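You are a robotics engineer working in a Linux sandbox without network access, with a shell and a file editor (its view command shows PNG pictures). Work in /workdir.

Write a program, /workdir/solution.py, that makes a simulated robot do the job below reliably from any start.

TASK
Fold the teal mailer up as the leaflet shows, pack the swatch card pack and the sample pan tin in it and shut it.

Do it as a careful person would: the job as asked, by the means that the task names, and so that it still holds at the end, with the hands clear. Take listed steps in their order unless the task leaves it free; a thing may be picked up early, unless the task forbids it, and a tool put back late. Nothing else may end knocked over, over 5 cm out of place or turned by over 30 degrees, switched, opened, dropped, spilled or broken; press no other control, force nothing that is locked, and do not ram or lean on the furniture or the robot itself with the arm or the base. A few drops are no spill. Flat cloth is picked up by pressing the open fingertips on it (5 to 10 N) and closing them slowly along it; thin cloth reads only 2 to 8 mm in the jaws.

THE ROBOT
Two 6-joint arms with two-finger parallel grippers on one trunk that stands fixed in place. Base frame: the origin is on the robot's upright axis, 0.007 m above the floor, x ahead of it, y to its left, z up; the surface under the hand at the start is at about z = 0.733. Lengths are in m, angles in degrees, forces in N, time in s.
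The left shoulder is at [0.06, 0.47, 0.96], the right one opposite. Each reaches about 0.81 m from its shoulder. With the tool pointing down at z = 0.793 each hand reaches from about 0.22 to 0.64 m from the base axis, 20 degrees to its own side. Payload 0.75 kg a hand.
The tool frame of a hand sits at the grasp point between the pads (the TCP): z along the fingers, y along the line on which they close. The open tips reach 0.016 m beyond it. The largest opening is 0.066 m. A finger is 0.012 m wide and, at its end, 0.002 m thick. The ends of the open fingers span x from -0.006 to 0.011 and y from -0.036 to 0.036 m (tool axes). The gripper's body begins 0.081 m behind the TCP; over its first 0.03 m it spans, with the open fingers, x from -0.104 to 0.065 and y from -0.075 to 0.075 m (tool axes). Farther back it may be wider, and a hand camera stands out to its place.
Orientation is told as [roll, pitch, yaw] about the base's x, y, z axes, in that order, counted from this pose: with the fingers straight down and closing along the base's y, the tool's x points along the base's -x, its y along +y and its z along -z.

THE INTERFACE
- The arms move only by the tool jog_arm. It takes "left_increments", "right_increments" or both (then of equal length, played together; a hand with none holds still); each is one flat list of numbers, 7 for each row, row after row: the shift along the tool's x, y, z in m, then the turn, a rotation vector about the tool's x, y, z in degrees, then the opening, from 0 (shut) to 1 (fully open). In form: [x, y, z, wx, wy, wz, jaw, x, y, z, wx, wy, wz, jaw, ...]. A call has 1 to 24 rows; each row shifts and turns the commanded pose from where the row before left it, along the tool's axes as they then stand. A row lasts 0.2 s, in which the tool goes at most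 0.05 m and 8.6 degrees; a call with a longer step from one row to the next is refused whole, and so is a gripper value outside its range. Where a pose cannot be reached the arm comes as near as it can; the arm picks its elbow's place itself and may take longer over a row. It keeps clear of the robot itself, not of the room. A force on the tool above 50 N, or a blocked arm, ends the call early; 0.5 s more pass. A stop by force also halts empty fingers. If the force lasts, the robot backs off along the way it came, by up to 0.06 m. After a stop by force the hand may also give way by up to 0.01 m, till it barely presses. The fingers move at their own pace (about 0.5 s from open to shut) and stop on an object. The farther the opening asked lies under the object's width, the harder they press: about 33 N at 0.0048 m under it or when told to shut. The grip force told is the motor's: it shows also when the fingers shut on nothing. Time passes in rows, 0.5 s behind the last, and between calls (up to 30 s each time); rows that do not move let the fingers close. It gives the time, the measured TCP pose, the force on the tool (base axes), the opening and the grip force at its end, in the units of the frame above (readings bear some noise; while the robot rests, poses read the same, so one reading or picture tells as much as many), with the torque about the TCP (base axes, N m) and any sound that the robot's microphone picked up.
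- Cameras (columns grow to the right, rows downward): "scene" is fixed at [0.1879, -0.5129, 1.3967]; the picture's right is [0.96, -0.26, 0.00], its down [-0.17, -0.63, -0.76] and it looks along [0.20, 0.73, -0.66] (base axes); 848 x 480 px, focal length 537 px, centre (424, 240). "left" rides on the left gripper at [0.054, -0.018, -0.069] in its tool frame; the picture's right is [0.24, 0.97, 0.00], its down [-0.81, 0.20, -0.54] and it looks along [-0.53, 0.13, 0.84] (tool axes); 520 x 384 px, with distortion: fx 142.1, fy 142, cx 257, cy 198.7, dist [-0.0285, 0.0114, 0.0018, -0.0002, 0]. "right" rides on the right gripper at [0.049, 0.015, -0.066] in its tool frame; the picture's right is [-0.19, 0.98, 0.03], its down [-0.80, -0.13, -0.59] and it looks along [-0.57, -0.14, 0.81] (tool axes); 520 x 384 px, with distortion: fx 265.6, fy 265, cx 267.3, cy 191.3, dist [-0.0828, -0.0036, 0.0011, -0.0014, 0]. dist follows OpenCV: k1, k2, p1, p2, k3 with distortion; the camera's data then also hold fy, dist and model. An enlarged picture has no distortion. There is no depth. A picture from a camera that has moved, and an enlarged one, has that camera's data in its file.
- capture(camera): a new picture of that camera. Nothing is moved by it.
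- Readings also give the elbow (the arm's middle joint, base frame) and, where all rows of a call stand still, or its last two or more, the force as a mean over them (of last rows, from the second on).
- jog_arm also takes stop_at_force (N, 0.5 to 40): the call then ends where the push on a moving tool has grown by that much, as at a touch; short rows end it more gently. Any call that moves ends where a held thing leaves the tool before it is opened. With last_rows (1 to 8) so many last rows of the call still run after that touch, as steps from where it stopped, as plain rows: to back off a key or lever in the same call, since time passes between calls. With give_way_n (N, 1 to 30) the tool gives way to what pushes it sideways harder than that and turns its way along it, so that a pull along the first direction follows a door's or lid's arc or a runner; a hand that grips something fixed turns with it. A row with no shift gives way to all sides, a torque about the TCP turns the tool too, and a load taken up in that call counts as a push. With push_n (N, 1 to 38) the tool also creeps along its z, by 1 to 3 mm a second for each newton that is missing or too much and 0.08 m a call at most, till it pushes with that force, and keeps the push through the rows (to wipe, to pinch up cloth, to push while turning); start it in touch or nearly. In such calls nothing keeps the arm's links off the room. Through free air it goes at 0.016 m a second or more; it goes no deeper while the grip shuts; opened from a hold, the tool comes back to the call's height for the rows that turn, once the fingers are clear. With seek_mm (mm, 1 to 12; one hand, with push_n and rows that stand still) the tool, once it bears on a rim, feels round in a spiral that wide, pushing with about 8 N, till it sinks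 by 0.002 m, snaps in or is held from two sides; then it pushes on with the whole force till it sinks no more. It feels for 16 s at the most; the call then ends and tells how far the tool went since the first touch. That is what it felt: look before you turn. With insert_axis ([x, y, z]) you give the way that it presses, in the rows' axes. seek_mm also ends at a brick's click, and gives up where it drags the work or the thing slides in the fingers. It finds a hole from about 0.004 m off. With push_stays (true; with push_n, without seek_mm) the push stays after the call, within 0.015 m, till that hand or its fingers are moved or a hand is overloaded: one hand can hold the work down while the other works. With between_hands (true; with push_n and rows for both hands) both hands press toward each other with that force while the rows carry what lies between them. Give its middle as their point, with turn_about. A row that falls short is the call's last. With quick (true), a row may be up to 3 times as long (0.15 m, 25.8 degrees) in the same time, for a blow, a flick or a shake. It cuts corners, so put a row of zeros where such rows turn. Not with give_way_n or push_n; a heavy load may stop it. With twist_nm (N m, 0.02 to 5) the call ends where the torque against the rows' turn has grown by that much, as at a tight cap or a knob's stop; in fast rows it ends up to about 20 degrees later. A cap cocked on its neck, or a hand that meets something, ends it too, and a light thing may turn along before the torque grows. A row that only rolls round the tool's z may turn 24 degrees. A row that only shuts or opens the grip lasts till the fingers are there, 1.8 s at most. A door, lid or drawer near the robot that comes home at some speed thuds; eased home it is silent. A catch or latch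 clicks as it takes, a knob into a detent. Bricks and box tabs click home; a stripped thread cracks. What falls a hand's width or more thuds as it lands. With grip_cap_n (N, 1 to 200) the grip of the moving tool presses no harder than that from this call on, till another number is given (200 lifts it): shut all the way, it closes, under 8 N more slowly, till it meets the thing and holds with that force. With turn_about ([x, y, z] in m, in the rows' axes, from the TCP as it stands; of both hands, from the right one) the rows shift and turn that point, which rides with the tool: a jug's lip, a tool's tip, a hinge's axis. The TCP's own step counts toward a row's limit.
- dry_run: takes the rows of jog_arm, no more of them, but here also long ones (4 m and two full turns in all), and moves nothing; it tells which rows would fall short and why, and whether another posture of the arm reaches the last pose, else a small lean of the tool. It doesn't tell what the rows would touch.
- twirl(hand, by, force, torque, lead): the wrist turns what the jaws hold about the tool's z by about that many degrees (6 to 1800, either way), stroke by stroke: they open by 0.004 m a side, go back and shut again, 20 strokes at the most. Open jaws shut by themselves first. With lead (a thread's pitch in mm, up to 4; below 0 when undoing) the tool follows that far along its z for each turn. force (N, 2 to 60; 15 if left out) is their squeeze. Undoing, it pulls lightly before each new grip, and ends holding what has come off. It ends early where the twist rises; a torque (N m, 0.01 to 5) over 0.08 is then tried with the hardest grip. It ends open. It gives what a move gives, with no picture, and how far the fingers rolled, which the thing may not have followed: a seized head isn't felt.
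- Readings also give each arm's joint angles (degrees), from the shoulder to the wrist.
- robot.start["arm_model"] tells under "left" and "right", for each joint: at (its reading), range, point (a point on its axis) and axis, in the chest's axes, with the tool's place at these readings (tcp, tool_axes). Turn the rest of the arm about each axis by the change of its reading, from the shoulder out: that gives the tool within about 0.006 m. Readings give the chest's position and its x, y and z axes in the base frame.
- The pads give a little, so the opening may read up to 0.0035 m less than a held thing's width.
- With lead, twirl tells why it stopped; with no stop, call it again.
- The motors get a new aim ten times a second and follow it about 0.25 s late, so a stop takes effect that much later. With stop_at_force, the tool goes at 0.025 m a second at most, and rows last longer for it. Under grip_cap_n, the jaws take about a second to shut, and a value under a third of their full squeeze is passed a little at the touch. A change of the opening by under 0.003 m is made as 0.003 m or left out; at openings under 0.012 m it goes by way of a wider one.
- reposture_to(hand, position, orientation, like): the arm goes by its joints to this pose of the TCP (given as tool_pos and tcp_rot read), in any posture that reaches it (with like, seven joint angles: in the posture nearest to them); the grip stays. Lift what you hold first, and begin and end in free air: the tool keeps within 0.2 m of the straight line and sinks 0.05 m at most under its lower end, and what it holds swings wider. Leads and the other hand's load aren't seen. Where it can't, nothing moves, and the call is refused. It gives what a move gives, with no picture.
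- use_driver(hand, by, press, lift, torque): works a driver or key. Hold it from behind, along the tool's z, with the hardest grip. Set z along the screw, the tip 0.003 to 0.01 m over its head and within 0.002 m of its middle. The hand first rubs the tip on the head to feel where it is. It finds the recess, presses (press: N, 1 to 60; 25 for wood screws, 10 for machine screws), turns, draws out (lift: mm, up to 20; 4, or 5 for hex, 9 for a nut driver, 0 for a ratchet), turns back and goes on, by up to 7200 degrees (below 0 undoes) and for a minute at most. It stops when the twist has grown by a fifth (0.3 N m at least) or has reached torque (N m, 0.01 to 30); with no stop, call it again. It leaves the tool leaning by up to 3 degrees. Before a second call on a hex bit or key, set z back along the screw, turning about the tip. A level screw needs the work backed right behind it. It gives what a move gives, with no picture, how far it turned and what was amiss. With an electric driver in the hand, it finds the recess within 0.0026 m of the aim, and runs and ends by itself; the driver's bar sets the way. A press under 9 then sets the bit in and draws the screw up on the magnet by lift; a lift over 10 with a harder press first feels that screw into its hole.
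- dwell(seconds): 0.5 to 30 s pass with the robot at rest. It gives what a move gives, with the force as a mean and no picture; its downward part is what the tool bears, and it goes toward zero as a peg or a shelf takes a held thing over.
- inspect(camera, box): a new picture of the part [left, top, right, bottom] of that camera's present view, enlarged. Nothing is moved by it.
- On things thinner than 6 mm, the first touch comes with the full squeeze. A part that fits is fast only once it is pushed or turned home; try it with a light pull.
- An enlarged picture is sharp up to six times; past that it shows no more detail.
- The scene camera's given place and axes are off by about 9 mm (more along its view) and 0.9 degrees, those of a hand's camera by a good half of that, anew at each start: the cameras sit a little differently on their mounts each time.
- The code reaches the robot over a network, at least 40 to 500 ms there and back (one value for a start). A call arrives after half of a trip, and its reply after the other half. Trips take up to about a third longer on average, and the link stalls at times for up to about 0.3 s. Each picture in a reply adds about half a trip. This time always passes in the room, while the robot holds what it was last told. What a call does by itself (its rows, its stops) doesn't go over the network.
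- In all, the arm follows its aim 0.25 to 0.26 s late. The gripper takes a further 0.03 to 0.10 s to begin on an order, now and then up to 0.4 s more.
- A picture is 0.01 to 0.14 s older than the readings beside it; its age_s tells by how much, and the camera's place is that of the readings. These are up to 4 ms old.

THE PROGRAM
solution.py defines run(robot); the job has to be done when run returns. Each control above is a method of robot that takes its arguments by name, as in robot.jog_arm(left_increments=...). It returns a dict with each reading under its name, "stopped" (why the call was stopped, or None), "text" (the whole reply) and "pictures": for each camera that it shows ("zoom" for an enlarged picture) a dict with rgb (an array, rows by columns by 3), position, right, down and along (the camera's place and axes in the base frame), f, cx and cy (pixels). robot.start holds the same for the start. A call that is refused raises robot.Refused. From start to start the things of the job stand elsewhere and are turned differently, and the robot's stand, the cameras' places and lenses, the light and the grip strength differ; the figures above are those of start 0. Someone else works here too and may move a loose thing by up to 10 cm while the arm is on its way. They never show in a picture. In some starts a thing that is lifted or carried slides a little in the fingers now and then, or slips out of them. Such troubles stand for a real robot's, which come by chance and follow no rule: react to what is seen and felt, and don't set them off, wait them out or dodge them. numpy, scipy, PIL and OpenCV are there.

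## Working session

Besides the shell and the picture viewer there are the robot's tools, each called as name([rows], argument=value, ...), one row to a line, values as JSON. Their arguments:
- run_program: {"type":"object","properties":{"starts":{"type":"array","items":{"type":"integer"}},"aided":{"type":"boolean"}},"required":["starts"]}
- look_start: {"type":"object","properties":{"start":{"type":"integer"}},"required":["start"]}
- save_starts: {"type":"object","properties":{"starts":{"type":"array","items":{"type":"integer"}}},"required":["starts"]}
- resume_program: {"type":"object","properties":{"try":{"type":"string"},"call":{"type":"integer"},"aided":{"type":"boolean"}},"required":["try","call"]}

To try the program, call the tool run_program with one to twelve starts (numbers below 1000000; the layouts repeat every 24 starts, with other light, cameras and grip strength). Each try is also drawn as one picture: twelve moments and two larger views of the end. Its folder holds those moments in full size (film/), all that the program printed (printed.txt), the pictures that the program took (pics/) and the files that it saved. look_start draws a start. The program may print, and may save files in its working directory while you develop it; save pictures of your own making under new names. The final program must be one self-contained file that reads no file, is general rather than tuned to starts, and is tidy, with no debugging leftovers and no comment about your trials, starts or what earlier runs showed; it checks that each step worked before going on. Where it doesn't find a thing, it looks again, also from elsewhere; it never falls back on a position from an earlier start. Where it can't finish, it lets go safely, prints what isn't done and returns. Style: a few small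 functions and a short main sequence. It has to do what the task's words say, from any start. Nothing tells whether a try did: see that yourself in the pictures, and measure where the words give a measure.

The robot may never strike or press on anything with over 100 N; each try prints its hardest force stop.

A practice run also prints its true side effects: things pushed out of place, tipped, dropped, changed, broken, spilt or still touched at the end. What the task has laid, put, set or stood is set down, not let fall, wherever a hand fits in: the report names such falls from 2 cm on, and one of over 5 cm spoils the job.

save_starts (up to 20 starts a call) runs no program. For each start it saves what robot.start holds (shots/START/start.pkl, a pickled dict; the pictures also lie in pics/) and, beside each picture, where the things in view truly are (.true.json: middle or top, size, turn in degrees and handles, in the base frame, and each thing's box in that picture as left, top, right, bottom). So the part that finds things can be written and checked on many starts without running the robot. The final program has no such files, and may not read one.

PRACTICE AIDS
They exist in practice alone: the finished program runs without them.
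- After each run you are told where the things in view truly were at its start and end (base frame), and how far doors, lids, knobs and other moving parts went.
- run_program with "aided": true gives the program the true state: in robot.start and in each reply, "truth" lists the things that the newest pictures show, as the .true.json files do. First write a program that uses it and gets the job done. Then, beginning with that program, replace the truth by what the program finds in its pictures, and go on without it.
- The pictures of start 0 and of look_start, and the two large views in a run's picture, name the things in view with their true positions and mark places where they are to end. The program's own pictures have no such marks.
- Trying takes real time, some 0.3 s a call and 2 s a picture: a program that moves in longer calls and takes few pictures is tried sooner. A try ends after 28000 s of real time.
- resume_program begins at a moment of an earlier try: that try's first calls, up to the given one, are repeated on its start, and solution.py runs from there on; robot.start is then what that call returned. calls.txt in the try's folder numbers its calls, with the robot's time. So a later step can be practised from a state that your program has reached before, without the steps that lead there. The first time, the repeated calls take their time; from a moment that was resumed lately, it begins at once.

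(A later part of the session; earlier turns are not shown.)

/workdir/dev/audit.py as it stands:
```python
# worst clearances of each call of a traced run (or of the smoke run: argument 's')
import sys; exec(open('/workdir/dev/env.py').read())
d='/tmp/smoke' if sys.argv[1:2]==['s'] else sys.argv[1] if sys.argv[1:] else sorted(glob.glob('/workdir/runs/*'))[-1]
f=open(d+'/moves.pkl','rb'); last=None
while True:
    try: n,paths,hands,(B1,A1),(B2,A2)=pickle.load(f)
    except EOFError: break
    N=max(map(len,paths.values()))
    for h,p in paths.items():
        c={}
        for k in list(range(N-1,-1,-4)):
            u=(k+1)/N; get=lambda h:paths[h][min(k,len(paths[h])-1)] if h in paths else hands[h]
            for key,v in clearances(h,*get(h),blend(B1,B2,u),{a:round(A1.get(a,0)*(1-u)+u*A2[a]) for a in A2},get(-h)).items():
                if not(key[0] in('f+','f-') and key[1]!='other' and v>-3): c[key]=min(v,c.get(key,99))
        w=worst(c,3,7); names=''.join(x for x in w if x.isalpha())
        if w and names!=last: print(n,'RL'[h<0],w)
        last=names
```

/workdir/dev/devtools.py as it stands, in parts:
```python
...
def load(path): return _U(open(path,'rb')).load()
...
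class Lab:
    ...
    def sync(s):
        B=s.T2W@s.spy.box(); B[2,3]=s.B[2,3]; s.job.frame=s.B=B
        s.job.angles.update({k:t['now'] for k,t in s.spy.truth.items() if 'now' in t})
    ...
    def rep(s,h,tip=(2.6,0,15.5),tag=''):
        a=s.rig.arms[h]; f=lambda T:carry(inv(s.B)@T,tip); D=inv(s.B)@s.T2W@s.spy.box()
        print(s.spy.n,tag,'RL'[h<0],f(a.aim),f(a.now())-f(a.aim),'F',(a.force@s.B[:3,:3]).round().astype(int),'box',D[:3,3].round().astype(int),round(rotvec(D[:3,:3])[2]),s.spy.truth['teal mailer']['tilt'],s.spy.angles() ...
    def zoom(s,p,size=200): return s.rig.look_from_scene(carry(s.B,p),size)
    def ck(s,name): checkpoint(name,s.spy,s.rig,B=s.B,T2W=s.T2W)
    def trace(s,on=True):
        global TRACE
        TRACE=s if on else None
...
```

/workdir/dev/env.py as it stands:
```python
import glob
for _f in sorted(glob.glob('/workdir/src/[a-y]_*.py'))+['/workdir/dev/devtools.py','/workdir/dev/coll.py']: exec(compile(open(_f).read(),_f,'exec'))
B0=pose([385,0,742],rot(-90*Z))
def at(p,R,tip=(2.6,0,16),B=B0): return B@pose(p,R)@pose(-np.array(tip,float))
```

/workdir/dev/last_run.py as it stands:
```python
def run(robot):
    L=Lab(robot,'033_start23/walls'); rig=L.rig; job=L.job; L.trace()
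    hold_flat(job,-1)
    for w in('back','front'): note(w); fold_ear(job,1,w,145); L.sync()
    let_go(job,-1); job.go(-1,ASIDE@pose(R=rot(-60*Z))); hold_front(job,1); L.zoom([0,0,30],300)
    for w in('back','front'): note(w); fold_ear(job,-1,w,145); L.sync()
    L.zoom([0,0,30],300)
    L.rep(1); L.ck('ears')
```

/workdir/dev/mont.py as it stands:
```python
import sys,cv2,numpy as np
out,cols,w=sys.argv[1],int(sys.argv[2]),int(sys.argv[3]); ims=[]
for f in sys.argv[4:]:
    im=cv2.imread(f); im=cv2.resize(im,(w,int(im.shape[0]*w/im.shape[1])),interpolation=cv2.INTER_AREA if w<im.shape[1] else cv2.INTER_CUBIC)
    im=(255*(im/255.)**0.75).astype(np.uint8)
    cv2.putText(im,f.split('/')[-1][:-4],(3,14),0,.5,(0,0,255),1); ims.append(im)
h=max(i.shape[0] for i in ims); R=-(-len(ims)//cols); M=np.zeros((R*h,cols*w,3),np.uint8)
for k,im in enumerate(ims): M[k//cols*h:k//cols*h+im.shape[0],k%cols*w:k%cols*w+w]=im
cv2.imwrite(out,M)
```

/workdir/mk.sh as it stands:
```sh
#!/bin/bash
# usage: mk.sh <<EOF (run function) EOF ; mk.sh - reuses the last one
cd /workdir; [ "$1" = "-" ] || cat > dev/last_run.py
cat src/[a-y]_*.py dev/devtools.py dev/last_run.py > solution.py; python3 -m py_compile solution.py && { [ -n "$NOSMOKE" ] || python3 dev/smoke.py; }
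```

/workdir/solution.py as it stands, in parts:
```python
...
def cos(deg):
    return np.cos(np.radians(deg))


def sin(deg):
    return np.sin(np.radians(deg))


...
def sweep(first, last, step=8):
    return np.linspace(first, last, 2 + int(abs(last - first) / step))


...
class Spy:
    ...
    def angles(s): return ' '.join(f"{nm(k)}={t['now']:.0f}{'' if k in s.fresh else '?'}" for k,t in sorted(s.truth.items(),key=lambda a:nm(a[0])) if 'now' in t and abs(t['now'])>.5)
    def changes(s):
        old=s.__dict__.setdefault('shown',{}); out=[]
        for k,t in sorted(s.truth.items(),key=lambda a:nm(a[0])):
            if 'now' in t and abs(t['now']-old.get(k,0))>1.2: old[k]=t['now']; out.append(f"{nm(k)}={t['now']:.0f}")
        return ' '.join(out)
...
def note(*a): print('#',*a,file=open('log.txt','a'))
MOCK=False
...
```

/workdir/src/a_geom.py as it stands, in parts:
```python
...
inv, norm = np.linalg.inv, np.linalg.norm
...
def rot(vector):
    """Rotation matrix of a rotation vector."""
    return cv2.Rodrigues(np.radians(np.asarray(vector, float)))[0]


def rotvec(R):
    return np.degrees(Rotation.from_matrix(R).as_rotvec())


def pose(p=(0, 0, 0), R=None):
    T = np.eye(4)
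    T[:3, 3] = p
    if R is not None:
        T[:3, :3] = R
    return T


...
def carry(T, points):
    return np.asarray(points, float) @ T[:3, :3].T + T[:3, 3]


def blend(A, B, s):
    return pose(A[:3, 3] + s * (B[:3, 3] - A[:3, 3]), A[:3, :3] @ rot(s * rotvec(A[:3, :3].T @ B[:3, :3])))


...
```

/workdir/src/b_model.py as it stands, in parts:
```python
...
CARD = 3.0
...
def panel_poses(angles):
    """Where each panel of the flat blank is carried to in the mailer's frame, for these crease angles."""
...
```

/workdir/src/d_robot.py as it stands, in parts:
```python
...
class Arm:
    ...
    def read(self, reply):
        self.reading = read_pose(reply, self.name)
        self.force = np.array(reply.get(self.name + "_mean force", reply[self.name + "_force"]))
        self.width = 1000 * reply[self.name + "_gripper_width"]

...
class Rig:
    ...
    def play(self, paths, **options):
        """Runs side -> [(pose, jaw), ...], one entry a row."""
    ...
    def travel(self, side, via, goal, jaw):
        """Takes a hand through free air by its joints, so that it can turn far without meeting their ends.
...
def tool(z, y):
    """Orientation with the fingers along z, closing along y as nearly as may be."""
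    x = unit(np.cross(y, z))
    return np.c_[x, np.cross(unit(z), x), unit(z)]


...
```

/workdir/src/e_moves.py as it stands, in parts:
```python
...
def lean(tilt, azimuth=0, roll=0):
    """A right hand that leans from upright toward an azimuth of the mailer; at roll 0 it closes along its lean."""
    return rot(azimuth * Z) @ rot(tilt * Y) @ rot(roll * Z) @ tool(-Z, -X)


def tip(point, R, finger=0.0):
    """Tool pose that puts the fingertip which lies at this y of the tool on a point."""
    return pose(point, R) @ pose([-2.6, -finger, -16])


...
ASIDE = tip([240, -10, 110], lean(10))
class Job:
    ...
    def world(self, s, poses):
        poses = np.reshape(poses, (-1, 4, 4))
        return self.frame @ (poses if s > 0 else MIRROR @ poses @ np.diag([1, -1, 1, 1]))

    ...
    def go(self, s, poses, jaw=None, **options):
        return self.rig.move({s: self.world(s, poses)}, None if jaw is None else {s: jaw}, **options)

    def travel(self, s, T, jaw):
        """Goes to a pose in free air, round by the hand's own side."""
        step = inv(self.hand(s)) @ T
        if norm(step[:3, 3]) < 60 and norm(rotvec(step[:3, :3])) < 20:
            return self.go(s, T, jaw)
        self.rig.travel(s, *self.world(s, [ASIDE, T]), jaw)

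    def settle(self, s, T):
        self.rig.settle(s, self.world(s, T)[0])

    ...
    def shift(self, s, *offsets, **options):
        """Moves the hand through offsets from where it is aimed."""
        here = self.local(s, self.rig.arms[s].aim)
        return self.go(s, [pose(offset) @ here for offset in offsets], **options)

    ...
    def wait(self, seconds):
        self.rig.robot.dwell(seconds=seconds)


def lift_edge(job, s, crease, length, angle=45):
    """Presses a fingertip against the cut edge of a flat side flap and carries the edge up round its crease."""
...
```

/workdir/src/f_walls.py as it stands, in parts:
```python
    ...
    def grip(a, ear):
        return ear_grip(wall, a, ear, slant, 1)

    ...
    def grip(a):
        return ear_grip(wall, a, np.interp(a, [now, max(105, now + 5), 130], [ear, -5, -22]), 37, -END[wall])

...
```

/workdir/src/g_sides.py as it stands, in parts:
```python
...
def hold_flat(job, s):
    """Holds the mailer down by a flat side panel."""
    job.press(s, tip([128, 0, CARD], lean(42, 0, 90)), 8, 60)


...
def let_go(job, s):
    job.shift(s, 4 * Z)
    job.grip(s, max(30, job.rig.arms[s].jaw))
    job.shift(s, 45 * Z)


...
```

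```bash
cd /workdir && ./lg | grep -E '=|#'; python3 dev/audit.py; python3 dev/mont.py view/m.png 2 600 $(ls -d runs/* | tail -1)/pics/*zoom.png
```

```text
143 L(-128 0 53) e(-1 -1 -2) F(2 3 -5) w60 box(0 0 1 y0 t0) Lbe=-10 Lfe=-11 Ltop=1 Rbe=-4 Rfe=-4 back=85 front=86
# back
154 R(51 30 36) e(1 1 -2) F(7 -6 4) w0 box(1 0 0 y0 t0) Rbe=140 back=71
156 R(105 25 36) e(0 0 -3) F(3 -6 4) w0 box(1 1 0 y0 t0) Rbe=84
# front
161 R(51 -29 36) e(0 3 -1) F(2 -1 3) w0 box(0 0 1 y0 t0) Rfe=139 front=75
163 R(105 -25 36) e(0 0 -4) F(-4 6 -6) w0 box(1 0 1 y0 t0) Rfe=83
172 R(42 -62 40) e(0 2 1) F(6 -5 6) w36 box(-1 0 0 y0 t0) front=77
174 R(42 -62 40) e(-1 4 2) F(3 -2 6) w2 box(-1 4 1 y1 t0) back=69 front=75
175 R(42 -53 37) e(-1 4 7) F(9 -6 12) w2 box(0 5 1 y0 t1) front=87
# back
178 L(-114 86 24) e(-6 1 -4) F(-7 -7 6) w0 box(-1 5 2 y1 t1) Lbe=-13
179 L(-51 39 40) e(-2 -2 -5) F(-5 -5 3) w0 box(-1 4 2 y1 t1) Lbe=141 Rfe=82
181 L(-105 34 42) e(-3 -1 -3) F(-3 -7 2) w0 box(-1 5 2 y1 t1) Lbe=84
# front
186 L(-51 -28 35) e(-4 0 -5) F(2 7 -3) w0 box(0 0 2 y-1 t1) Lfe=150
188 L(-105 -24 35) e(0 -1 -3) F(3 6 -6) w0 box(-1 -1 1 y0 t1) Lfe=90
154 R cam/Rfe=5
174 R f+/front=-5 f+/Rfe=-4
175 R f+/Rfe=-8 f+/front=-4
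191 R f+/Rfe=-7 f+/front=-5
```

View /workdir/view/m.png

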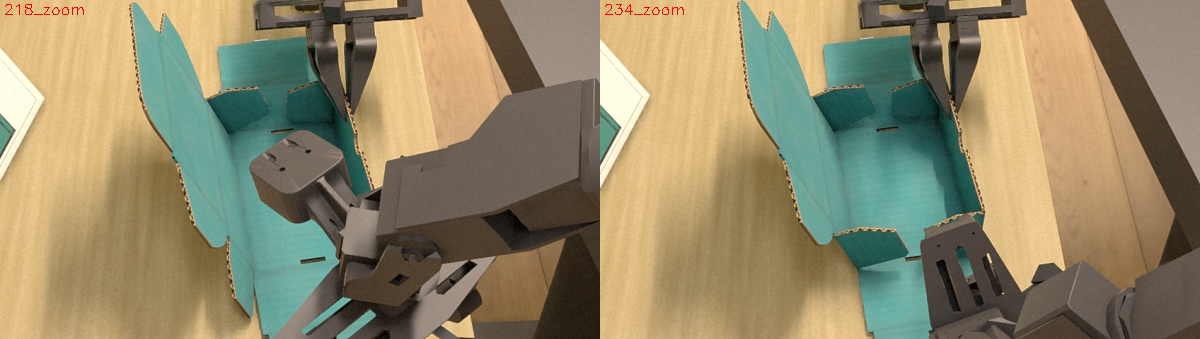

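```bash
cd /workdir && grep '#' runs/028_start23/log.txt | tr '\n' ';'; echo; sed -n '9,26p' runs/034_start23/log.txt; python3 - <<'E'
exec(open('/workdir/dev/env.py').read())
f=open('runs/034_start23/moves.pkl','rb')
try:
  while 1:
    n,paths,hands,_,(B,A)=pickle.load(f); print(n,A['back'],A['front'],end=' | ')
except EOFError: pass
E
```

```text
# 15 wait 0 7.8;# 90 wait 0 91.8;# 25 wait 0 45.2;# 90 wait 30 92.9;# 30 wait 0 54.0;# 90 wait 30 93.9;# 30 wait 0 54.7;# 90 wait 60 93.4;# 30 wait 0 54.7;# 90 wait 90 94.8;# 30 wait 0 55.2;# 30 wait 60 55.2;# 110 wait 0 113.7;# 40 wait 0 59.8;# 110 wait 30 113.2;# 40 wait 0 66.3;# 130 wait 0 132.0;# 40 wait 0 71.2;# 155 wait 0 159.2;# 60 wait 0 82.3;# 60 wait 60 82.3;# back to 37.5 0 62.6;# back to 55.0 0 77.3;# back to 56.1 1 77.5;# back to 29.1 0 77.0;# back to 5.2 0 77.5;
152 R(164 78 44) e(-2 -1 -2) F(3 -6 5) w0 box(1 0 0 y0 t0) 
153 R(117 76 32) e(-1 -0 -2) F(4 -6 4) w0 box(1 0 0 y0 t0) 
154 R(51 30 36) e(1 1 -2) F(7 -6 4) w0 box(1 0 0 y0 t0) Rbe=140 back=71
156 R(105 25 36) e(-0 -0 -3) F(3 -6 4) w0 box(1 1 0 y0 t0) Rbe=84
157 R(139 18 64) e(-0 -0 -3) F(-4 6 -7) w0 box(1 1 0 y0 t0) 
# front
159 R(164 -77 45) e(2 0 -2) F(-1 2 2) w0 box(0 -0 1 y0 t0) 
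160 R(117 -76 33) e(1 0 -3) F(4 -5 4) w0 box(0 -0 1 y0 t0) 
161 R(51 -29 36) e(-0 3 -1) F(2 -1 3) w0 box(0 -0 1 y0 t0) Rfe=139 front=75
163 R(105 -25 36) e(0 -0 -4) F(-4 6 -6) w0 box(1 0 1 y0 t0) Rfe=83
164 R(140 -22 64) e(-1 0 -3) F(-5 5 -5) w0 box(1 0 1 y0 t0) 
165 L(-130 -1 4) e(1 2 4) F(2 6 -3) w60 box(-1 -0 1 y0 t0) 
166 L(-130 -1 4) e(1 2 4) F(2 7 -3) w60 box(-1 -0 1 y0 t0) 
167 L(-130 -1 49) e(-0 -0 -2) F(3 6 -5) w60 box(-1 -0 1 y0 t0) 
168 L(-242 -9 110) e(-0 0 -0) F(-0 -2 -5) w60 box(-1 -0 1 y0 t0) 
171 R(42 -73 84) e(1 2 -2) F(-1 0 2) w36 box(-1 -0 1 y0 t0) 
172 R(42 -62 40) e(0 2 1) F(6 -5 6) w36 box(-1 -0 0 y0 t0) front=77
173 R(42 -62 40) e(-1 1 0) F(4 -4 6) w36 box(-1 -0 0 y0 t0) 
143 85.4 86.4 | 144 85.4 86.4 | 145 85.4 86.4 | 146 85.4 86.4 | 147 85.4 86.4 | 148 85.4 86.4 | 149 85.4 86.4 | 152 84.9 86.4 | 153 84.9 86.4 | 154 71.3 86.4 | 156 71.3 86.3 | 157 71.3 86.3 | 159 71.3 86.3 | 160 71.3 86.3 | 161 71.3 75.2 | 163 71.3 75.2 | 164 71.3 75.2 | 165 71.3 75.2 | 166 71.3 75.2 | 167 71.3 75.2 | 168 71.3 75.2 | 171 71.3 75.2 | 172 71.3 77.4 | 173 71.3 76.3 | 174 69.4 74.6 | 175 69.6 86.9 | 177 69.6 87.7 | 178 69.7 87.8 | 179 70.1 87.8 | 181 70.1 87.8 | 182 70.1 87.8 | 184 70.1 87.7 | 185 70.1 87.7 | 186 70.1 87.8 | 188 70.1 87.8 | 189 70.1 87.8 | 191 70.1 87.8 | 
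```

```bash
cd /workdir && ./mk.sh <<'E'
def run(robot):
    L=Lab(robot,'034_start23/ears'); rig=L.rig; job=L.job
    def see(n):
        L.zoom([0,-60 if n=='front' else 70,40],90); t=L.spy.truth[n]; return f"{t['now']}{'' if n in L.spy.fresh else '?'}"
    def at(angle, height):
        return panel_poses({"front": angle})["front"] @ tip([42, -51.5 - height, CARD / 2], tool([-1, 1, 0], Z))
    hold_flat(job,-1)
    for a in(88,60,100,50):
        job.grip(1,0); job.go(1,at(a,44),step=5); v=see('front'); job.go(1,[at(a,44)]*2+[at(80,44)],30,step=2); print('front',a,v,see('front'))
    let_go(job,1); job.go(1,ASIDE)
    def P(w,d=0): return tip(carry(panel_poses({'back':w})['back'],[66,99,-d]),lean(62,28,214))
    job.travel(1,P(70,20)@pose(-60*Z),0); job.go(1,P(70,20))
    for a in(75,80,85,90,100,110):
        job.go(1,P(a),step=4); v=see('back'); job.go(1,P(70,20),step=4); print('back',a,v,see('back'))
E
```

```text
smoke ok 36 [((10, 'right'), array([ 56.,  33., 121., 174.,  26., -32.])), ((11, 'right'), array([ 56.,  33., 121., 174.,  26., -32.])), ((16, 'right'), array([  58.,   34.,  122., -176.,   31.,  -43.])), ((17, 'right'), array([ 55.,  31., 120., 172.,  25., -29.]))]
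```

```bash
cd /workdir && python3 - <<'E'
s=open('dev/last_run.py').read()
s=s.replace('''return panel_poses({"front": angle})["front"] @ tip([42, -51.5 - height, CARD / 2], tool([-1, 1, 0], Z))''','''return tip(carry(panel_poses({"front": angle})["front"],[35, -51.5 - height, CARD / 2]), tool([-1, 0, -1], Y))''')
s=s.replace("job.grip(1,0); job.go(1,at(a,44),step=5)","job.grip(1,13); job.go(1,at(a,48),step=5)").replace("[at(a,44)]*2+[at(80,44)]","[at(80,48)]*2")
open('dev/last_run.py','w').write(s)
E
./mk.sh -
```

```text
smoke ok 36 []
```

resume_program(try="034_start23", call=191, aided=true)

```text
start 23: the program ran to its end; ended at 793 s after 60 calls; force stops 0; side effects: post box left side is still touched; picture: runs/035_start23/film.png
truly, at the start (base frame, m): teal mailer middle [0.37, 0.098, 0.749], turned -97.0 degrees; swatch card pack middle [0.332, -0.267, 0.756], turned 110.0 degrees; teal mailer inside top [0.374, 0.097, 0.751], turned -97.0 degrees; sample pan tin middle [0.589, 0.262, 0.758], turned -125.0 degrees; teal mailer right inner wall middle [0.349, -0.077, 0.749], turned to -0.0 degrees (shut 90.0, open 0.0); teal mailer right wall top middle [0.353, -0.046, 0.749], turned to -0.0 degrees (shut 90.0, open 0.0); teal mailer right outer wall middle [0.357, -0.014, 0.749], turned to -0.0 degrees (shut 90.0, open 0.0); teal mailer right front ear middle [0.279, 0.005, 0.749], turned to -0.0 degrees (shut 90.0, open 0.0); teal mailer right back ear middle [0.436, -0.013, 0.749], turned to 0.0 degrees (shut 90.0, open 0.0); teal mailer right lid wing middle [0.518, -0.013, 0.749], turned to 0.0 degrees (shut 90.0, open 0.0); teal mailer left front ear middle [0.303, 0.209, 0.749], turned to -0.0 degrees (shut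 90.0, open 0.0); teal mailer front wall middle [0.29, 0.107, 0.749], turned to -0.0 degrees (shut 90.0, open 0.0); teal mailer back wall middle [0.45, 0.088, 0.749], turned to -0.0 degrees (shut 90.0, open 0.0); teal mailer left outer wall middle [0.383, 0.21, 0.749], turned to -0.0 degrees (shut 90.0, open 0.0); teal mailer left wall top middle [0.387, 0.242, 0.749], turned to -0.0 degrees (shut 90.0, open 0.0); teal mailer left inner wall middle [0.391, 0.273, 0.749], turned to -0.0 degrees (shut 90.0, open 0.0)
truly, at the end (base frame, m): teal mailer middle [0.391, 0.013, 0.75], turned -95.0 degrees; swatch card pack middle [0.332, -0.267, 0.756], turned 110.0 degrees; teal mailer inside top [0.395, 0.013, 0.751], turned -95.0 degrees; sample pan tin middle [0.589, 0.262, 0.758], turned -125.0 degrees; teal mailer left wall top middle [0.404, 0.158, 0.75], turned to 1.4 degrees (shut 90.0, open 0.0); teal mailer left outer wall middle [0.402, 0.125, 0.749], turned to -0.0 degrees (shut 90.0, open 0.0); teal mailer left inner wall middle [0.407, 0.189, 0.751], turned to 0.8 degrees (shut 90.0, open 0.0); teal mailer left back ear middle [0.43, 0.092, 0.779], turned to 84.1 degrees (shut 90.0, open 0.0); teal mailer left front ear middle [0.359, 0.097, 0.783], turned to 90.0 degrees (shut 90.0, open 0.0); teal mailer right back ear middle [0.415, -0.072, 0.779], turned to 82.9 degrees (shut 90.0, open 0.0); teal mailer back wall middle [0.445, 0.008, 0.779], turned to 85.8 degrees (shut 90.0, open 0.0); teal mailer right lid wing middle [0.442, -0.085, 0.857], turned to 0.8 degrees (shut 90.0, open 0.0); teal mailer lid middle [0.451, 0.008, 0.857], turned to -0.2 degrees (shut 90.0, open 0.0); teal mailer left lid wing middle [0.459, 0.101, 0.857], turned to 0.0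 degrees (shut 90.0, open 0.0); teal mailer right outer wall middle [0.381, -0.099, 0.75], turned to 0.0 degrees (shut 90.0, open 0.0); teal mailer right wall top middle [0.378, -0.131, 0.75], turned to 0.3 degrees (shut 90.0, open 0.0)
truly, parts that move: teal mailer right inner wall turns from 90 (shut) to 0 (open) degrees: -0 at the start, -0 to 0.2 on the way, 0.2 at the end; teal mailer right wall top turns from 90 (shut) to 0 (open) degrees: -0 at the start, -0 to 0.4 on the way, 0.3 at the end; teal mailer right outer wall turns from 90 (shut) to 0 (open) degrees: -0 at the start, -0 to 0.9 on the way, 0 at the end; teal mailer right front ear turns from 90 (shut) to 0 (open) degrees: -0 at the start, -3.8 to 139.1 on the way, 73.9 at the end; teal mailer right back ear turns from 90 (shut) to 0 (open) degrees: 0 at the start, -3.7 to 140 on the way, 82.9 at the end; teal mailer right lid wing turns from 90 (shut) to 0 (open) degrees: 0 at the start, -0.8 to 0.8 on the way, 0.8 at the end; teal mailer left front ear turns from 90 (shut) to 0 (open) degrees: -0 at the start, -10.7 to 150.5 on the way, 90 at the end; teal mailer front wall turns from 90 (shut) to 0 (open) degrees: -0 at the start, -0 to 92 on the way, 69.9 at the end
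front 88 86.8 86.8
front 60 68.5 69.8
front 100 92.0 86.8
front 50 66.6 69.8
back 75 76.1 72.9
back 80 81.4 75.7
back 85 88.1 85.7
back 90 92.7 85.7
back 100 92.6 85.7
back 110 92.7 85.8
```

```bash
cd /workdir
cat >> src/g_sides.py <<'E'
def stand_back_wall(job, s):
    """Pushes the back wall upright from behind."""
    def at(angle, gap=0.0):
        return tip(carry(panel_poses({"back": angle})["back"], [64, 100, -gap]), lean(62, 28, 214))

    job.travel(s, at(70, 22) @ pose(-75 * Z), 0)
    job.go(s, at(70, 22))
    job.go(s, [at(75), at(92), at(70, 22)], step=5)
    job.go(s, at(70, 22) @ pose(-75 * Z))


def astride(x, z, tilt=0, jaw=0, y=-8):
    """The hand over a side wall, leaning away from the lid, with its inner fingertip at x and z."""
    return tip([x, y, z], rot(14 * X) @ lean(tilt, 0, 180), -jaw / 2)


def roll_side(job, s):
    """Raises a side wall with the back of one finger, rolls its inner wall over the ears and pinches it home."""
    lift_edge(job, s, (148.1, -27), 54.9)
    job.travel(s, astride(212, 45, 47), 0)
    job.settle(s, astride(210, 5, 47))
    for keys in (((194, 5, 47, 0), (190, 20, 47, 0), (183, 35, 47, 0)), ((171, 51, 47, 0), (157, 65, 47, 0)), ((129, 81, 47, 0),), ((101, 88, 45, 20),), ((72, 85, 40, 50),), ((50, 72, 30, 50),), ((47, 54, 15, 41),), ((57, 36, 4, 29),), ((74.5, 28, -2, 11),)):
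        job.follow(s, [(astride(*key), key[3]) for key in keys], step=4)
    job.grip(s, 0)


E
python3 - <<'E'
s=open('src/e_moves.py').read()
s=s.replace('''    def travel(self''','''    def follow(self, s, keys, step):
        """Goes through (pose, jaw) pairs, opening or closing the jaws along the way."""
        arm = self.rig.arms[s]
        route, path = [(arm.aim, arm.jaw)] + [(self.world(s, T)[0], jaw) for T, jaw in keys], []
        for (A, a), (B, b) in zip(route, route[1:]):
            count = 1 + int(max(norm((B - A)[:3, 3]), abs(b - a), 1.5 * norm(rotvec(A[:3, :3].T @ B[:3, :3]))) / step)
            path += [(blend(A, B, u), a + u * (b - a)) for u in np.arange(1, count + 1) / count]
        self.rig.play({s: path})

    def travel(self''')
open('src/e_moves.py','w').write(s)
E
./mk.sh <<'E'
def run(robot):
    L=Lab(robot,'034_start23/ears'); rig=L.rig; job=L.job; L.trace()
    stand_back_wall(job,-1); L.sync()
    f=job.follow
    def g(*a,**k): f(*a,**k); L.zoom([-90,0,50],250)
    job.follow=g
    roll_side(job,-1); L.rep(-1); job.wait(20); L.rep(-1); job.grip(-1,30); job.shift(-1,50*Z)
    L.rep(-1); job.shift(-1,150*X); L.zoom([0,0,30],250); L.ck('left')
E
python3 dev/audit.py s | grep -v 'f[+-]/'
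```

```text
smoke ok 35 [((26, 'left'), array([ 43.,  27., 109.,  44.,  19., 179.]))]
194 L joint/q1=4
195 L rail/Lwin=-1 joint/q1=2
197 L joint/q1=3
211 L rail/table=5
222 L joint/q5=-7
```

```bash
cd /workdir && python3 - <<'E'
s=open('src/g_sides.py').read()
s=s.replace("y=-8):","y=0):").replace("rot(14 * X) @ lean(tilt, 0, 180), -jaw / 2)","rot((30 - 0.6 * tilt) * X) @ lean(tilt), jaw / 2)")
s=s.replace("astride(212, 45, 47)","astride(214, 45, 47)").replace("astride(210, 5, 47)","astride(213, 5, 47)")
open('src/g_sides.py','w').write(s)
E
./mk.sh -; python3 dev/audit.py s | grep -v 'f[+-]/'
```

```text
smoke ok 34 []
194 L joint/q1=4
195 L rail/Lwin=-1 joint/q1=2
197 L joint/q1=3
```

resume_program(try="034_start23", call=191, aided=true)

```text
start 23: the program ran to its end; ended at 816 s after 49 calls; force stops 0; side effects: post box front is still touched; post box right front ear is still touched; picture: runs/036_start23/film.png
truly, at the start (base frame, m): teal mailer middle [0.37, 0.098, 0.749], turned -97.0 degrees; swatch card pack middle [0.332, -0.267, 0.756], turned 110.0 degrees; teal mailer inside top [0.374, 0.097, 0.751], turned -97.0 degrees; sample pan tin middle [0.589, 0.262, 0.758], turned -125.0 degrees; teal mailer right inner wall middle [0.349, -0.077, 0.749], turned to -0.0 degrees (shut 90.0, open 0.0); teal mailer right wall top middle [0.353, -0.046, 0.749], turned to -0.0 degrees (shut 90.0, open 0.0); teal mailer right outer wall middle [0.357, -0.014, 0.749], turned to -0.0 degrees (shut 90.0, open 0.0); teal mailer right front ear middle [0.279, 0.005, 0.749], turned to -0.0 degrees (shut 90.0, open 0.0); teal mailer right back ear middle [0.436, -0.013, 0.749], turned to 0.0 degrees (shut 90.0, open 0.0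); teal mailer right lid wing middle [0.518, -0.013, 0.749], turned to 0.0 degrees (shut 90.0, open 0.0); teal mailer left front ear middle [0.303, 0.209, 0.749], turned to -0.0 degrees (shut 90.0, open 0.0); teal mailer front wall middle [0.29, 0.107, 0.749], turned to -0.0 degrees (shut 90.0, open 0.0); teal mailer back wall middle [0.45, 0.088, 0.749], turned to -0.0 degrees (shut 90.0, open 0.0); teal mailer left outer wall middle [0.383, 0.21, 0.749], turned to -0.0 degrees (shut 90.0, open 0.0); teal mailer left wall top middle [0.387, 0.242, 0.749], turned to -0.0 degrees (shut 90.0, open 0.0); teal mailer left inner wall middle [0.391, 0.273, 0.749], turned to -0.0 degrees (shut 90.0, open 0.0)
truly, at the end (base frame, m): teal mailer middle [0.4, 0.016, 0.75], turned -92.0 degrees; swatch card pack middle [0.332, -0.267, 0.756], turned 110.0 degrees; teal mailer inside top [0.404, 0.016, 0.751], turned -92.0 degrees; sample pan tin middle [0.589, 0.262, 0.758], turned -125.0 degrees; teal mailer right front ear middle [0.366, -0.067, 0.778], turned to 77.4 degrees (shut 90.0, open 0.0); teal mailer front wall middle [0.348, 0.018, 0.778], turned to 87.9 degrees (shut 90.0, open 0.0); teal mailer right back ear middle [0.429, -0.068, 0.779], turned to 82.9 degrees (shut 90.0, open 0.0); teal mailer right outer wall middle [0.396, -0.096, 0.75], turned to 0.8 degrees (shut 90.0, open 0.0); teal mailer right wall top middle [0.394, -0.129, 0.75], turned to 0.4 degrees (shut 90.0, open 0.0); teal mailer left wall top middle [0.405, 0.135, 0.799], turned to 33.5 degrees (shut 90.0, open 0.0); teal mailer back wall middle [0.455, 0.014, 0.779], turned to 84.2 degrees (shut 90.0, open 0.0); teal mailer right lid wing middle [0.459, -0.08, 0.857], turned to 0.0 degrees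 (shut 90.0, open 0.0); teal mailer left front ear middle [0.374, 0.097, 0.778], turned to 89.3 degrees (shut 90.0, open 0.0); teal mailer lid middle [0.463, 0.013, 0.857], turned to -0.6 degrees (shut 90.0, open 0.0); teal mailer left inner wall middle [0.404, 0.109, 0.811], turned to 76.7 degrees (shut 90.0, open 0.0); teal mailer right inner wall middle [0.393, -0.16, 0.751], turned to 0.2 degrees (shut 90.0, open 0.0)
truly, parts that move: teal mailer right inner wall turns from 90 (shut) to 0 (open) degrees: -0 at the start, -0 to 0.2 on the way, 0.2 at the end; teal mailer right wall top turns from 90 (shut) to 0 (open) degrees: -0 at the start, -0 to 0.4 on the way, 0.4 at the end; teal mailer right outer wall turns from 90 (shut) to 0 (open) degrees: -0 at the start, -0 to 0.9 on the way, 0.8 at the end; teal mailer right front ear turns from 90 (shut) to 0 (open) degrees: -0 at the start, -0 to 81.1 on the way, 77.4 at the end; teal mailer right back ear turns from 90 (shut) to 0 (open) degrees: 0 at the start, 0 to 82.9 on the way, 82.9 at the end; teal mailer right lid wing turns from 90 (shut) to 0 (open) degrees: 0 at the start, 0 to 0 on the way, 0 at the end; teal mailer left front ear turns from 90 (shut) to 0 (open) degrees: -0 at the start, -0 to 90.2 on the way, 89.3 at the end; teal mailer front wall turns from 90 (shut) to 0 (open) degrees: -0 at the start, -0 to 88.3 on the way, 87.9 at the end
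234  L [-80.   -0.4  28.6] [3.7 0.5 7. ] F [-7 -7 11] box [2 1 0] -1 0 Lbe=90 Lfe=90 Linn=130 Lout=90 Ltop=39 Rbe=83 Rfe=78 Rout=1 back=84 front=88 lid=-1?
235  L [-80.   -0.4  28.6] [3.7 0.5 7. ] F [-7 -7 11] box [2 1 0] -1 0 Lbe=90 Lfe=90 Linn=120 Lout=90 Ltop=59 Rbe=83 Rfe=78 Rout=1 back=84 front=88 lid=-1?
237  L [-80.   -0.4  78.6] [ 0.5 -0.7 -0.7] F [-3 -2 -5] box [2 1 1] -1 0 Lbe=84 Lfe=89 Linn=77 Lout=52 Ltop=34 Rbe=83 Rfe=78 Rout=1 back=84? front=88 lid=-1
CHECKPOINT left call 240 t 816.0
```

```bash
cd /workdir && ./lg | grep -E '=|#'; python3 dev/audit.py; python3 dev/mont.py view/m.png 4 400 $(ls -d runs/* | tail -1)/pics/*zoom.png
```

```text
194 L(-122 121 74) e(-1 0 -4) F(-4 -15 3) w0 box(0 0 1 y0 t1) Lbe=84 Lfe=90 Rbe=83 Rfe=81 back=70 front=88
196 L(-64 90 39) e(-1 -2 -4) F(-4 -15 5) w0 box(0 0 1 y0 t1) back=86
209 L(-149 -27 43) e(-8 4 2) F(-11 -5 1) w66 box(2 1 1 y-1 t0) Linn=27 Ltop=14
211 L(-173 -27 50) e(1 1 2) F(5 7 -4) w66 box(2 1 1 y-1 t0) Linn=15 Ltop=0 Rfe=80
216 L(-183 0 35) e(-4 1 -2) F(-5 -1 -4) w0 box(2 2 1 y-1 t0) Linn=28 Lout=3 Ltop=9
218 L(-157 0 65) e(-3 1 0) F(-3 -1 -4) w0 box(2 2 1 y-2 t0) Linn=40 Lout=17 Ltop=14 back=84
220 L(-129 0 81) e(-3 1 -1) F(-4 -1 -5) w0 box(2 2 1 y-2 t0) Linn=54 Lout=30
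222 L(-108 0 81) e(-3 1 0) F(-6 -5 4) w20 box(2 2 1 y-2 t0) Linn=57 Lout=51 Ltop=12
224 L(-91 2 69) e(0 1 1) F(-6 -7 3) w50 box(2 2 1 y-2 t0) Lbe=86 Linn=66 Lout=69
226 L(-72 3 60) e(0 0 0) F(-6 -7 4) w50 box(2 2 1 y-2 t0) Lbe=88 Linn=81 Lout=83
228 L(-67 2 49) e(0 0 1) F(-6 -7 3) w41 box(2 2 1 y-2 t0) Linn=104 Lout=88
230 L(-71 0 35) e(1 1 2) F(-7 -4 3) w27 box(2 2 1 y-2 t0) Lbe=90 Linn=137 Lout=90 Ltop=10
232 L(-80 0 28) e(6 0 7) F(-6 -4 9) w17 box(2 1 1 y-1 t0) Linn=134 Ltop=26
234 L(-80 0 28) e(4 1 7) F(-7 -7 11) w13 box(2 1 0 y-1 t0) Linn=130 Ltop=39
236 L(-80 0 28) e(2 1 3) F(-3 -3 5) w30 box(2 1 1 y-1 t0) Linn=114 Ltop=48 Rfe=78
237 L(-80 0 78) e(1 -1 -1) F(-3 -2 -5) w30 box(2 1 1 y-1 t0) Lbe=84 Linn=77 Lout=52 Ltop=34
194 L joint/q1=4
195 L rail/Lwin=-1 joint/q1=2
196 L f+/Lwin=-11 rail/Lwin=-2 cam/Lwin=3
197 L joint/q1=3
234 L f-/Linn=-5
240 R f+/Rfe=-7 f+/front=-5
```

View /workdir/view/m.png

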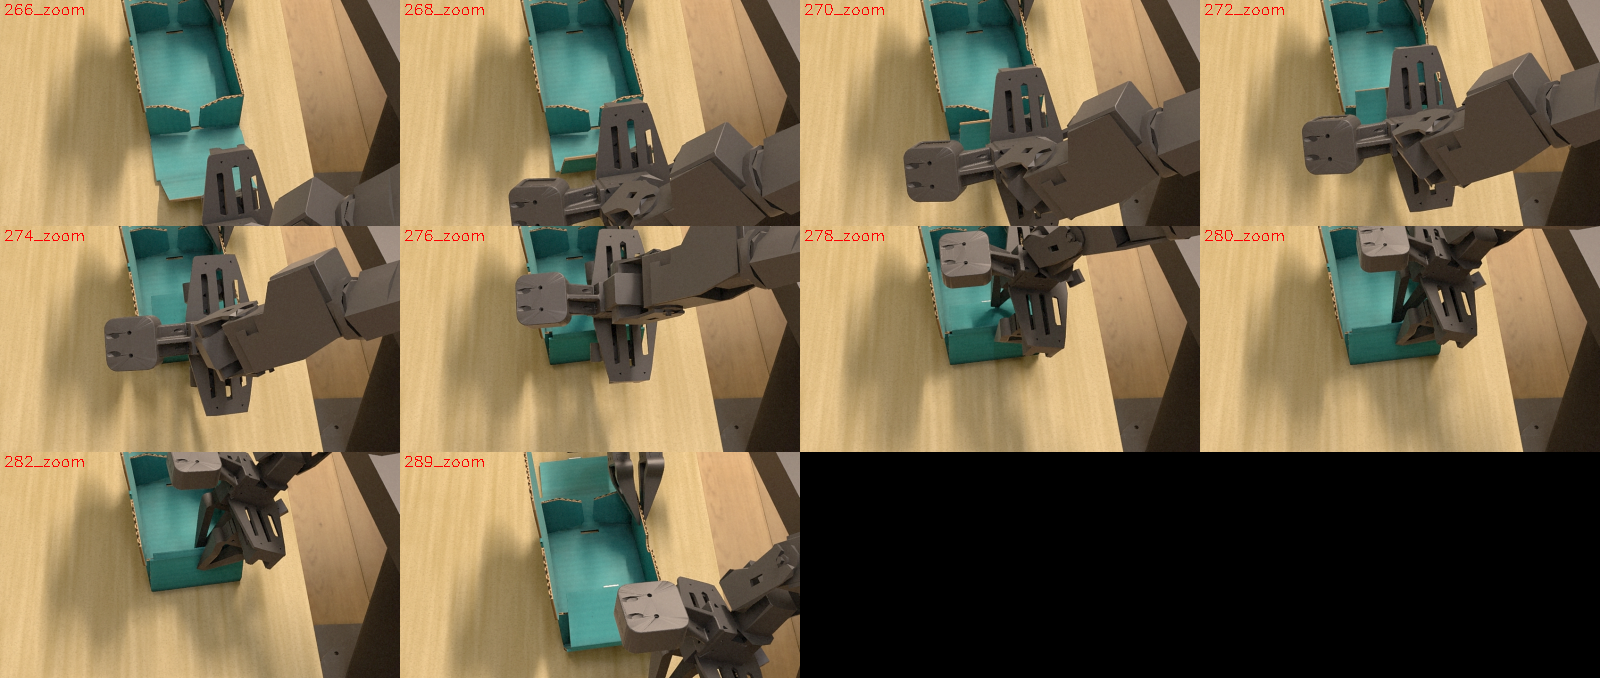

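```bash
cd /workdir && python3 - <<'E'
s=open('src/g_sides.py').read()
a=s.index("((129, 81, 47, 0),)"); b=s.index("        job.follow(s, [(astride")
s=s[:a]+"((136, 62, 47, 0),), ((110, 72, 45, 12),), ((77, 74, 35, 24),), ((66, 66, 22, 26),), ((64.5, 52, 10, 23),), ((64, 38, 3, 22),), ((74, 22, -2, 12),)):\n"+s[b:]
open('src/g_sides.py','w').write(s)
E
sed -i 's/; L.zoom(\[-90,0,50\],250)/; L.zoom([-90,0,50],100); note(L.spy.changes())/' dev/last_run.py
./mk.sh -; python3 dev/audit.py s | grep -v 'f[+-]/'
```

```text
smoke ok 34 []
194 L joint/q1=4
195 L rail/Lwin=-1 joint/q1=2
197 L joint/q1=3
```

resume_program(try="034_start23", call=191, aided=true)

```text
start 23: the program crashed; ended at 786 s after 41 calls; force stops 1, the hardest at 50 N; side effects: post box front is still touched; post box left inner is still touched; post box right front ear is still touched; picture: runs/037_start23/film.png
truly, at the start (base frame, m): teal mailer middle [0.37, 0.098, 0.749], turned -97.0 degrees; swatch card pack middle [0.332, -0.267, 0.756], turned 110.0 degrees; teal mailer inside top [0.374, 0.097, 0.751], turned -97.0 degrees; sample pan tin middle [0.589, 0.262, 0.758], turned -125.0 degrees; teal mailer right inner wall middle [0.349, -0.077, 0.749], turned to -0.0 degrees (shut 90.0, open 0.0); teal mailer right wall top middle [0.353, -0.046, 0.749], turned to -0.0 degrees (shut 90.0, open 0.0); teal mailer right outer wall middle [0.357, -0.014, 0.749], turned to -0.0 degrees (shut 90.0, open 0.0); teal mailer right front ear middle [0.279, 0.005, 0.749], turned to -0.0 degrees (shut 90.0, open 0.0); teal mailer right back ear middle [0.436, -0.013, 0.749], turned to 0.0 degrees (shut 90.0, open 0.0); teal mailer right lid wing middle [0.518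, -0.013, 0.749], turned to 0.0 degrees (shut 90.0, open 0.0); teal mailer left front ear middle [0.303, 0.209, 0.749], turned to -0.0 degrees (shut 90.0, open 0.0); teal mailer front wall middle [0.29, 0.107, 0.749], turned to -0.0 degrees (shut 90.0, open 0.0); teal mailer back wall middle [0.45, 0.088, 0.749], turned to -0.0 degrees (shut 90.0, open 0.0); teal mailer left outer wall middle [0.383, 0.21, 0.749], turned to -0.0 degrees (shut 90.0, open 0.0); teal mailer left wall top middle [0.387, 0.242, 0.749], turned to -0.0 degrees (shut 90.0, open 0.0); teal mailer left inner wall middle [0.391, 0.273, 0.749], turned to -0.0 degrees (shut 90.0, open 0.0)
truly, at the end (base frame, m): teal mailer middle [0.402, 0.015, 0.75], turned -93.0 degrees; swatch card pack middle [0.332, -0.267, 0.756], turned 110.0 degrees; teal mailer inside top [0.406, 0.014, 0.751], turned -93.0 degrees; sample pan tin middle [0.589, 0.262, 0.758], turned -125.0 degrees; teal mailer left inner wall middle [0.408, 0.116, 0.802], turned to 112.8 degrees (shut 90.0, open 0.0); teal mailer right front ear middle [0.367, -0.068, 0.778], turned to 78.5 degrees (shut 90.0, open 0.0); teal mailer left front ear middle [0.374, 0.086, 0.778], turned to 118.1 degrees (shut 90.0, open 0.0); teal mailer front wall middle [0.35, 0.018, 0.778], turned to 88.6 degrees (shut 90.0, open 0.0); teal mailer left wall top middle [0.409, 0.141, 0.793], turned to 10.6 degrees (shut 90.0, open 0.0); teal mailer left back ear middle [0.438, 0.084, 0.778], turned to 112.5 degrees (shut 90.0, open 0.0); teal mailer left outer wall middle [0.408, 0.119, 0.77], turned to 44.1 degrees (shut 90.0, open 0.0); teal mailer left lid wing middle [0.466, 0.104, 0.858], turned to 0.0 degrees (shut 90.0, open 0.0); teal mailer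 right back ear middle [0.428, -0.07, 0.778], turned to 82.9 degrees (shut 90.0, open 0.0); teal mailer right outer wall middle [0.395, -0.098, 0.75], turned to 0.8 degrees (shut 90.0, open 0.0); teal mailer lid middle [0.46, 0.011, 0.857], turned to -0.6 degrees (shut 90.0, open 0.0); teal mailer back wall middle [0.455, 0.011, 0.779], turned to 86.6 degrees (shut 90.0, open 0.0)
truly, parts that move: teal mailer right inner wall turns from 90 (shut) to 0 (open) degrees: -0 at the start, -0 to 0.2 on the way, 0.2 at the end; teal mailer right wall top turns from 90 (shut) to 0 (open) degrees: -0 at the start, -0 to 0.4 on the way, 0.4 at the end; teal mailer right outer wall turns from 90 (shut) to 0 (open) degrees: -0 at the start, -0 to 0.9 on the way, 0.8 at the end; teal mailer right front ear turns from 90 (shut) to 0 (open) degrees: -0 at the start, -0 to 81.1 on the way, 78.5 at the end; teal mailer right back ear turns from 90 (shut) to 0 (open) degrees: 0 at the start, 0 to 82.9 on the way, 82.9 at the end; teal mailer right lid wing turns from 90 (shut) to 0 (open) degrees: 0 at the start, 0 to 0 on the way, 0 at the end; teal mailer left front ear turns from 90 (shut) to 0 (open) degrees: -0 at the start, -0 to 144.7 on the way, 118.1 at the end; teal mailer front wall turns from 90 (shut) to 0 (open) degrees: -0 at the start, -0 to 88.6 on the way, 88.6 at the end
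  !! 232 stops so far: 1, the hardest at 50 N | stopped in row 4 (left hand): the force on the tool passed its limit at 50 N (the readings are from after the stop); the commanded 
Traceback (most recent call last):
  File "solution.py", line 831, in run
    roll_side(job,-1); L.rep(-1); job.wait(20); L.rep(-1); job.grip(-1,30); job.shift(-1,50*Z)
    ~~~~~~~~~^^^^^^^^
  File "solution.py", line 730, in roll_side
    job.follow(s, [(astride(*key), key[3]) for key in keys], step=4)
    ~~~~~~~~~~^^^^^^^^^^^^^^^^^^^^^^^^^^^^^^^^^^^^^^^^^^^^^^^^^^^^^^
  File "solution.py", line 829, in g
    def g(*a,**k): f(*a,**k); L.zoom([-90,0,50],100); note(L.spy.changes())
                   ~^^^^^^^^
  File "solution.py", line 568, in follow
    self.rig.play({s: path})
    ~~~~~~~~~~~~~^^^^^^^^^^^
  File "solution.py", line 821, in _traced
    if ok: raise ok
           ^^^^^^^^
  File "solution.py", line 812, in _traced
    try: _play(rig,paths,**o)
         ~~~~~^^^^^^^^^^^^^^^
  File "solution.py", line 383, in play
    raise Trouble(self.reply["stopped"] or "a pose was out of reach")
<run_path>.Trouble: stopped in row 4 (left hand): the force on the tool passed its limit at 50 N (the readings are from after the stop); the commanded pose is now the measured one
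```

```bash
cd /workdir && ./lg | grep -E '=' | tail -n +6; python3 dev/audit.py | tail -n +5
```

```text
218 L(-157 0 65) e(-2 1 0) F(-3 -2 -4) w0 box(2 2 1 y-2 t0) Linn=42 Lout=16 Ltop=14
220 L(-136 0 62) e(-2 1 -1) F(-5 -7 4) w0 box(2 2 1 y-2 t0) Linn=73 Lout=13
222 L(-114 0 68) e(-2 1 -1) F(-2 -1 -4) w13 box(2 2 1 y-2 t0) Linn=92 Lout=22 Ltop=12
224 L(-87 1 67) e(-2 1 0) F(-3 -2 -3) w23 box(2 2 1 y-2 t0) Linn=110 Lout=35
226 L(-78 1 61) e(-2 1 3) F(-9 -8 8) w26 box(3 2 1 y-2 t0) Lbe=96 Linn=113 Lout=40 Ltop=11
228 L(-76 1 50) e(-1 3 12) F(-17 -14 19) w24 box(3 3 0 y-2 t0) Lbe=109 Lfe=107 Lout=43
# Lbe=110 Lfe=109
230 L(-75 0 37) e(1 4 24) F(-23 -19 29) w24 box(3 3 0 y-2 t0) Lbe=126 Lfe=130 Lout=46
232 L(-73 4 62) e(0 0 0) F(1 -1 6) w18 box(3 3 0 y-2 t0) Lbe=142 Lfe=145 Lout=49 Rfe=78 back=87
230 L f+/Linn=-3
232 L f+/Linn=-8 f-/Lfe=-7 f-/Linn=-4
```

```bash
cd /workdir && python3 - <<'E'
s=open('src/g_sides.py').read()
s=s[:s.index('def roll_side')]+'''def raise_side(job, s):
    """Lifts a side flap and pushes it up with the back of a finger until its outer wall stands."""
    lift_edge(job, s, (148.1, -27), 54.9)
    job.travel(s, astride(214, 45, 47), 0)
    job.settle(s, astride(213, 5, 47))
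    job.go(s, [astride(83.3 + r * cos(a), r * sin(a), 47) for a, r in zip(sweep(2.6, 108), np.linspace(111, 94, 15))], step=5)
    job.wait(20)
    job.go(s, [astride(110, 90, 47), astride(150, 65, 47)], step=8)


def roll_side(job, s):
    """Rolls a side wall over the ears and pinches it home."""
    def beyond_ridge(outer, gap):
        poses = panel_poses({("outer", 1): outer, ("top", 1): job.angles["top", s], ("inner", 1): job.angles["inner", s]})
        return astride(*carry(poses["inner", 1], [154, 0, -gap])[::2], 47)

    outer = job.angles["outer", s]
    job.settle(s, beyond_ridge(outer, 6))
    job.go(s, [beyond_ridge(a, 0) for a in sweep(outer, 90)], step=4)
    for key in ((76, 70, 47, 0), (70, 67, 47, 0), (68, 60, 47, 0), (68, 53, 47, 0)):
        job.follow(s, [(astride(*key), key[3])], step=2)
    job.wait(20)
    for key in ((68, 53, 47, 0), (72, 70, 47, 0), (100, 72, 47, 0), (112, 72, 47, 45), (85, 82, 47, 45), (58, 78, 42, 40), (50, 56, 18, 38), (56, 38, 4, 30), (74, 24, -2, 12)):
        job.follow(s, [(astride(*key), key[3])], step=4)
    job.grip(s, 0)


'''
open('src/g_sides.py','w').write(s)
s=open('mk.sh').read()
s=s.replace("dev/last_run.py > solution.py;","dev/last_run.py dev/tail.py > solution.py;")
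open('mk.sh','w').write(s)
open('dev/tail.py','w').write('''
_run=run
def run(robot):
    try: _run(robot)
    except (Trouble,robot.Refused) as e:
        import traceback; print('TROUBLE',str(e)[:70],[f'{f.name}:{f.lineno}' for f in traceback.extract_tb(e.__traceback__)[1:4]])
        if MOCK: raise
''')
E
./mk.sh <<'E'
def run(robot):
    L=Lab(robot,'034_start23/ears'); rig=L.rig; job=L.job; L.trace()
    stand_back_wall(job,-1); L.sync()
    raise_side(job,-1); L.zoom([-90,0,50],100); L.sync(); L.ck('raised')
    if MOCK: job.angles.update({('outer',-1):50,('inner',-1):40})
    f=job.follow
    def g(*a,**k): f(*a,**k); L.zoom([-90,0,50],100); note(L.spy.changes())
    job.follow=g
    roll_side(job,-1); L.rep(-1); job.wait(20); L.rep(-1); job.grip(-1,30); job.shift(-1,50*Z)
    L.rep(-1); job.shift(-1,150*X); L.zoom([0,0,30],250); L.ck('left')
E
```

```text
smoke ok 46 []
```

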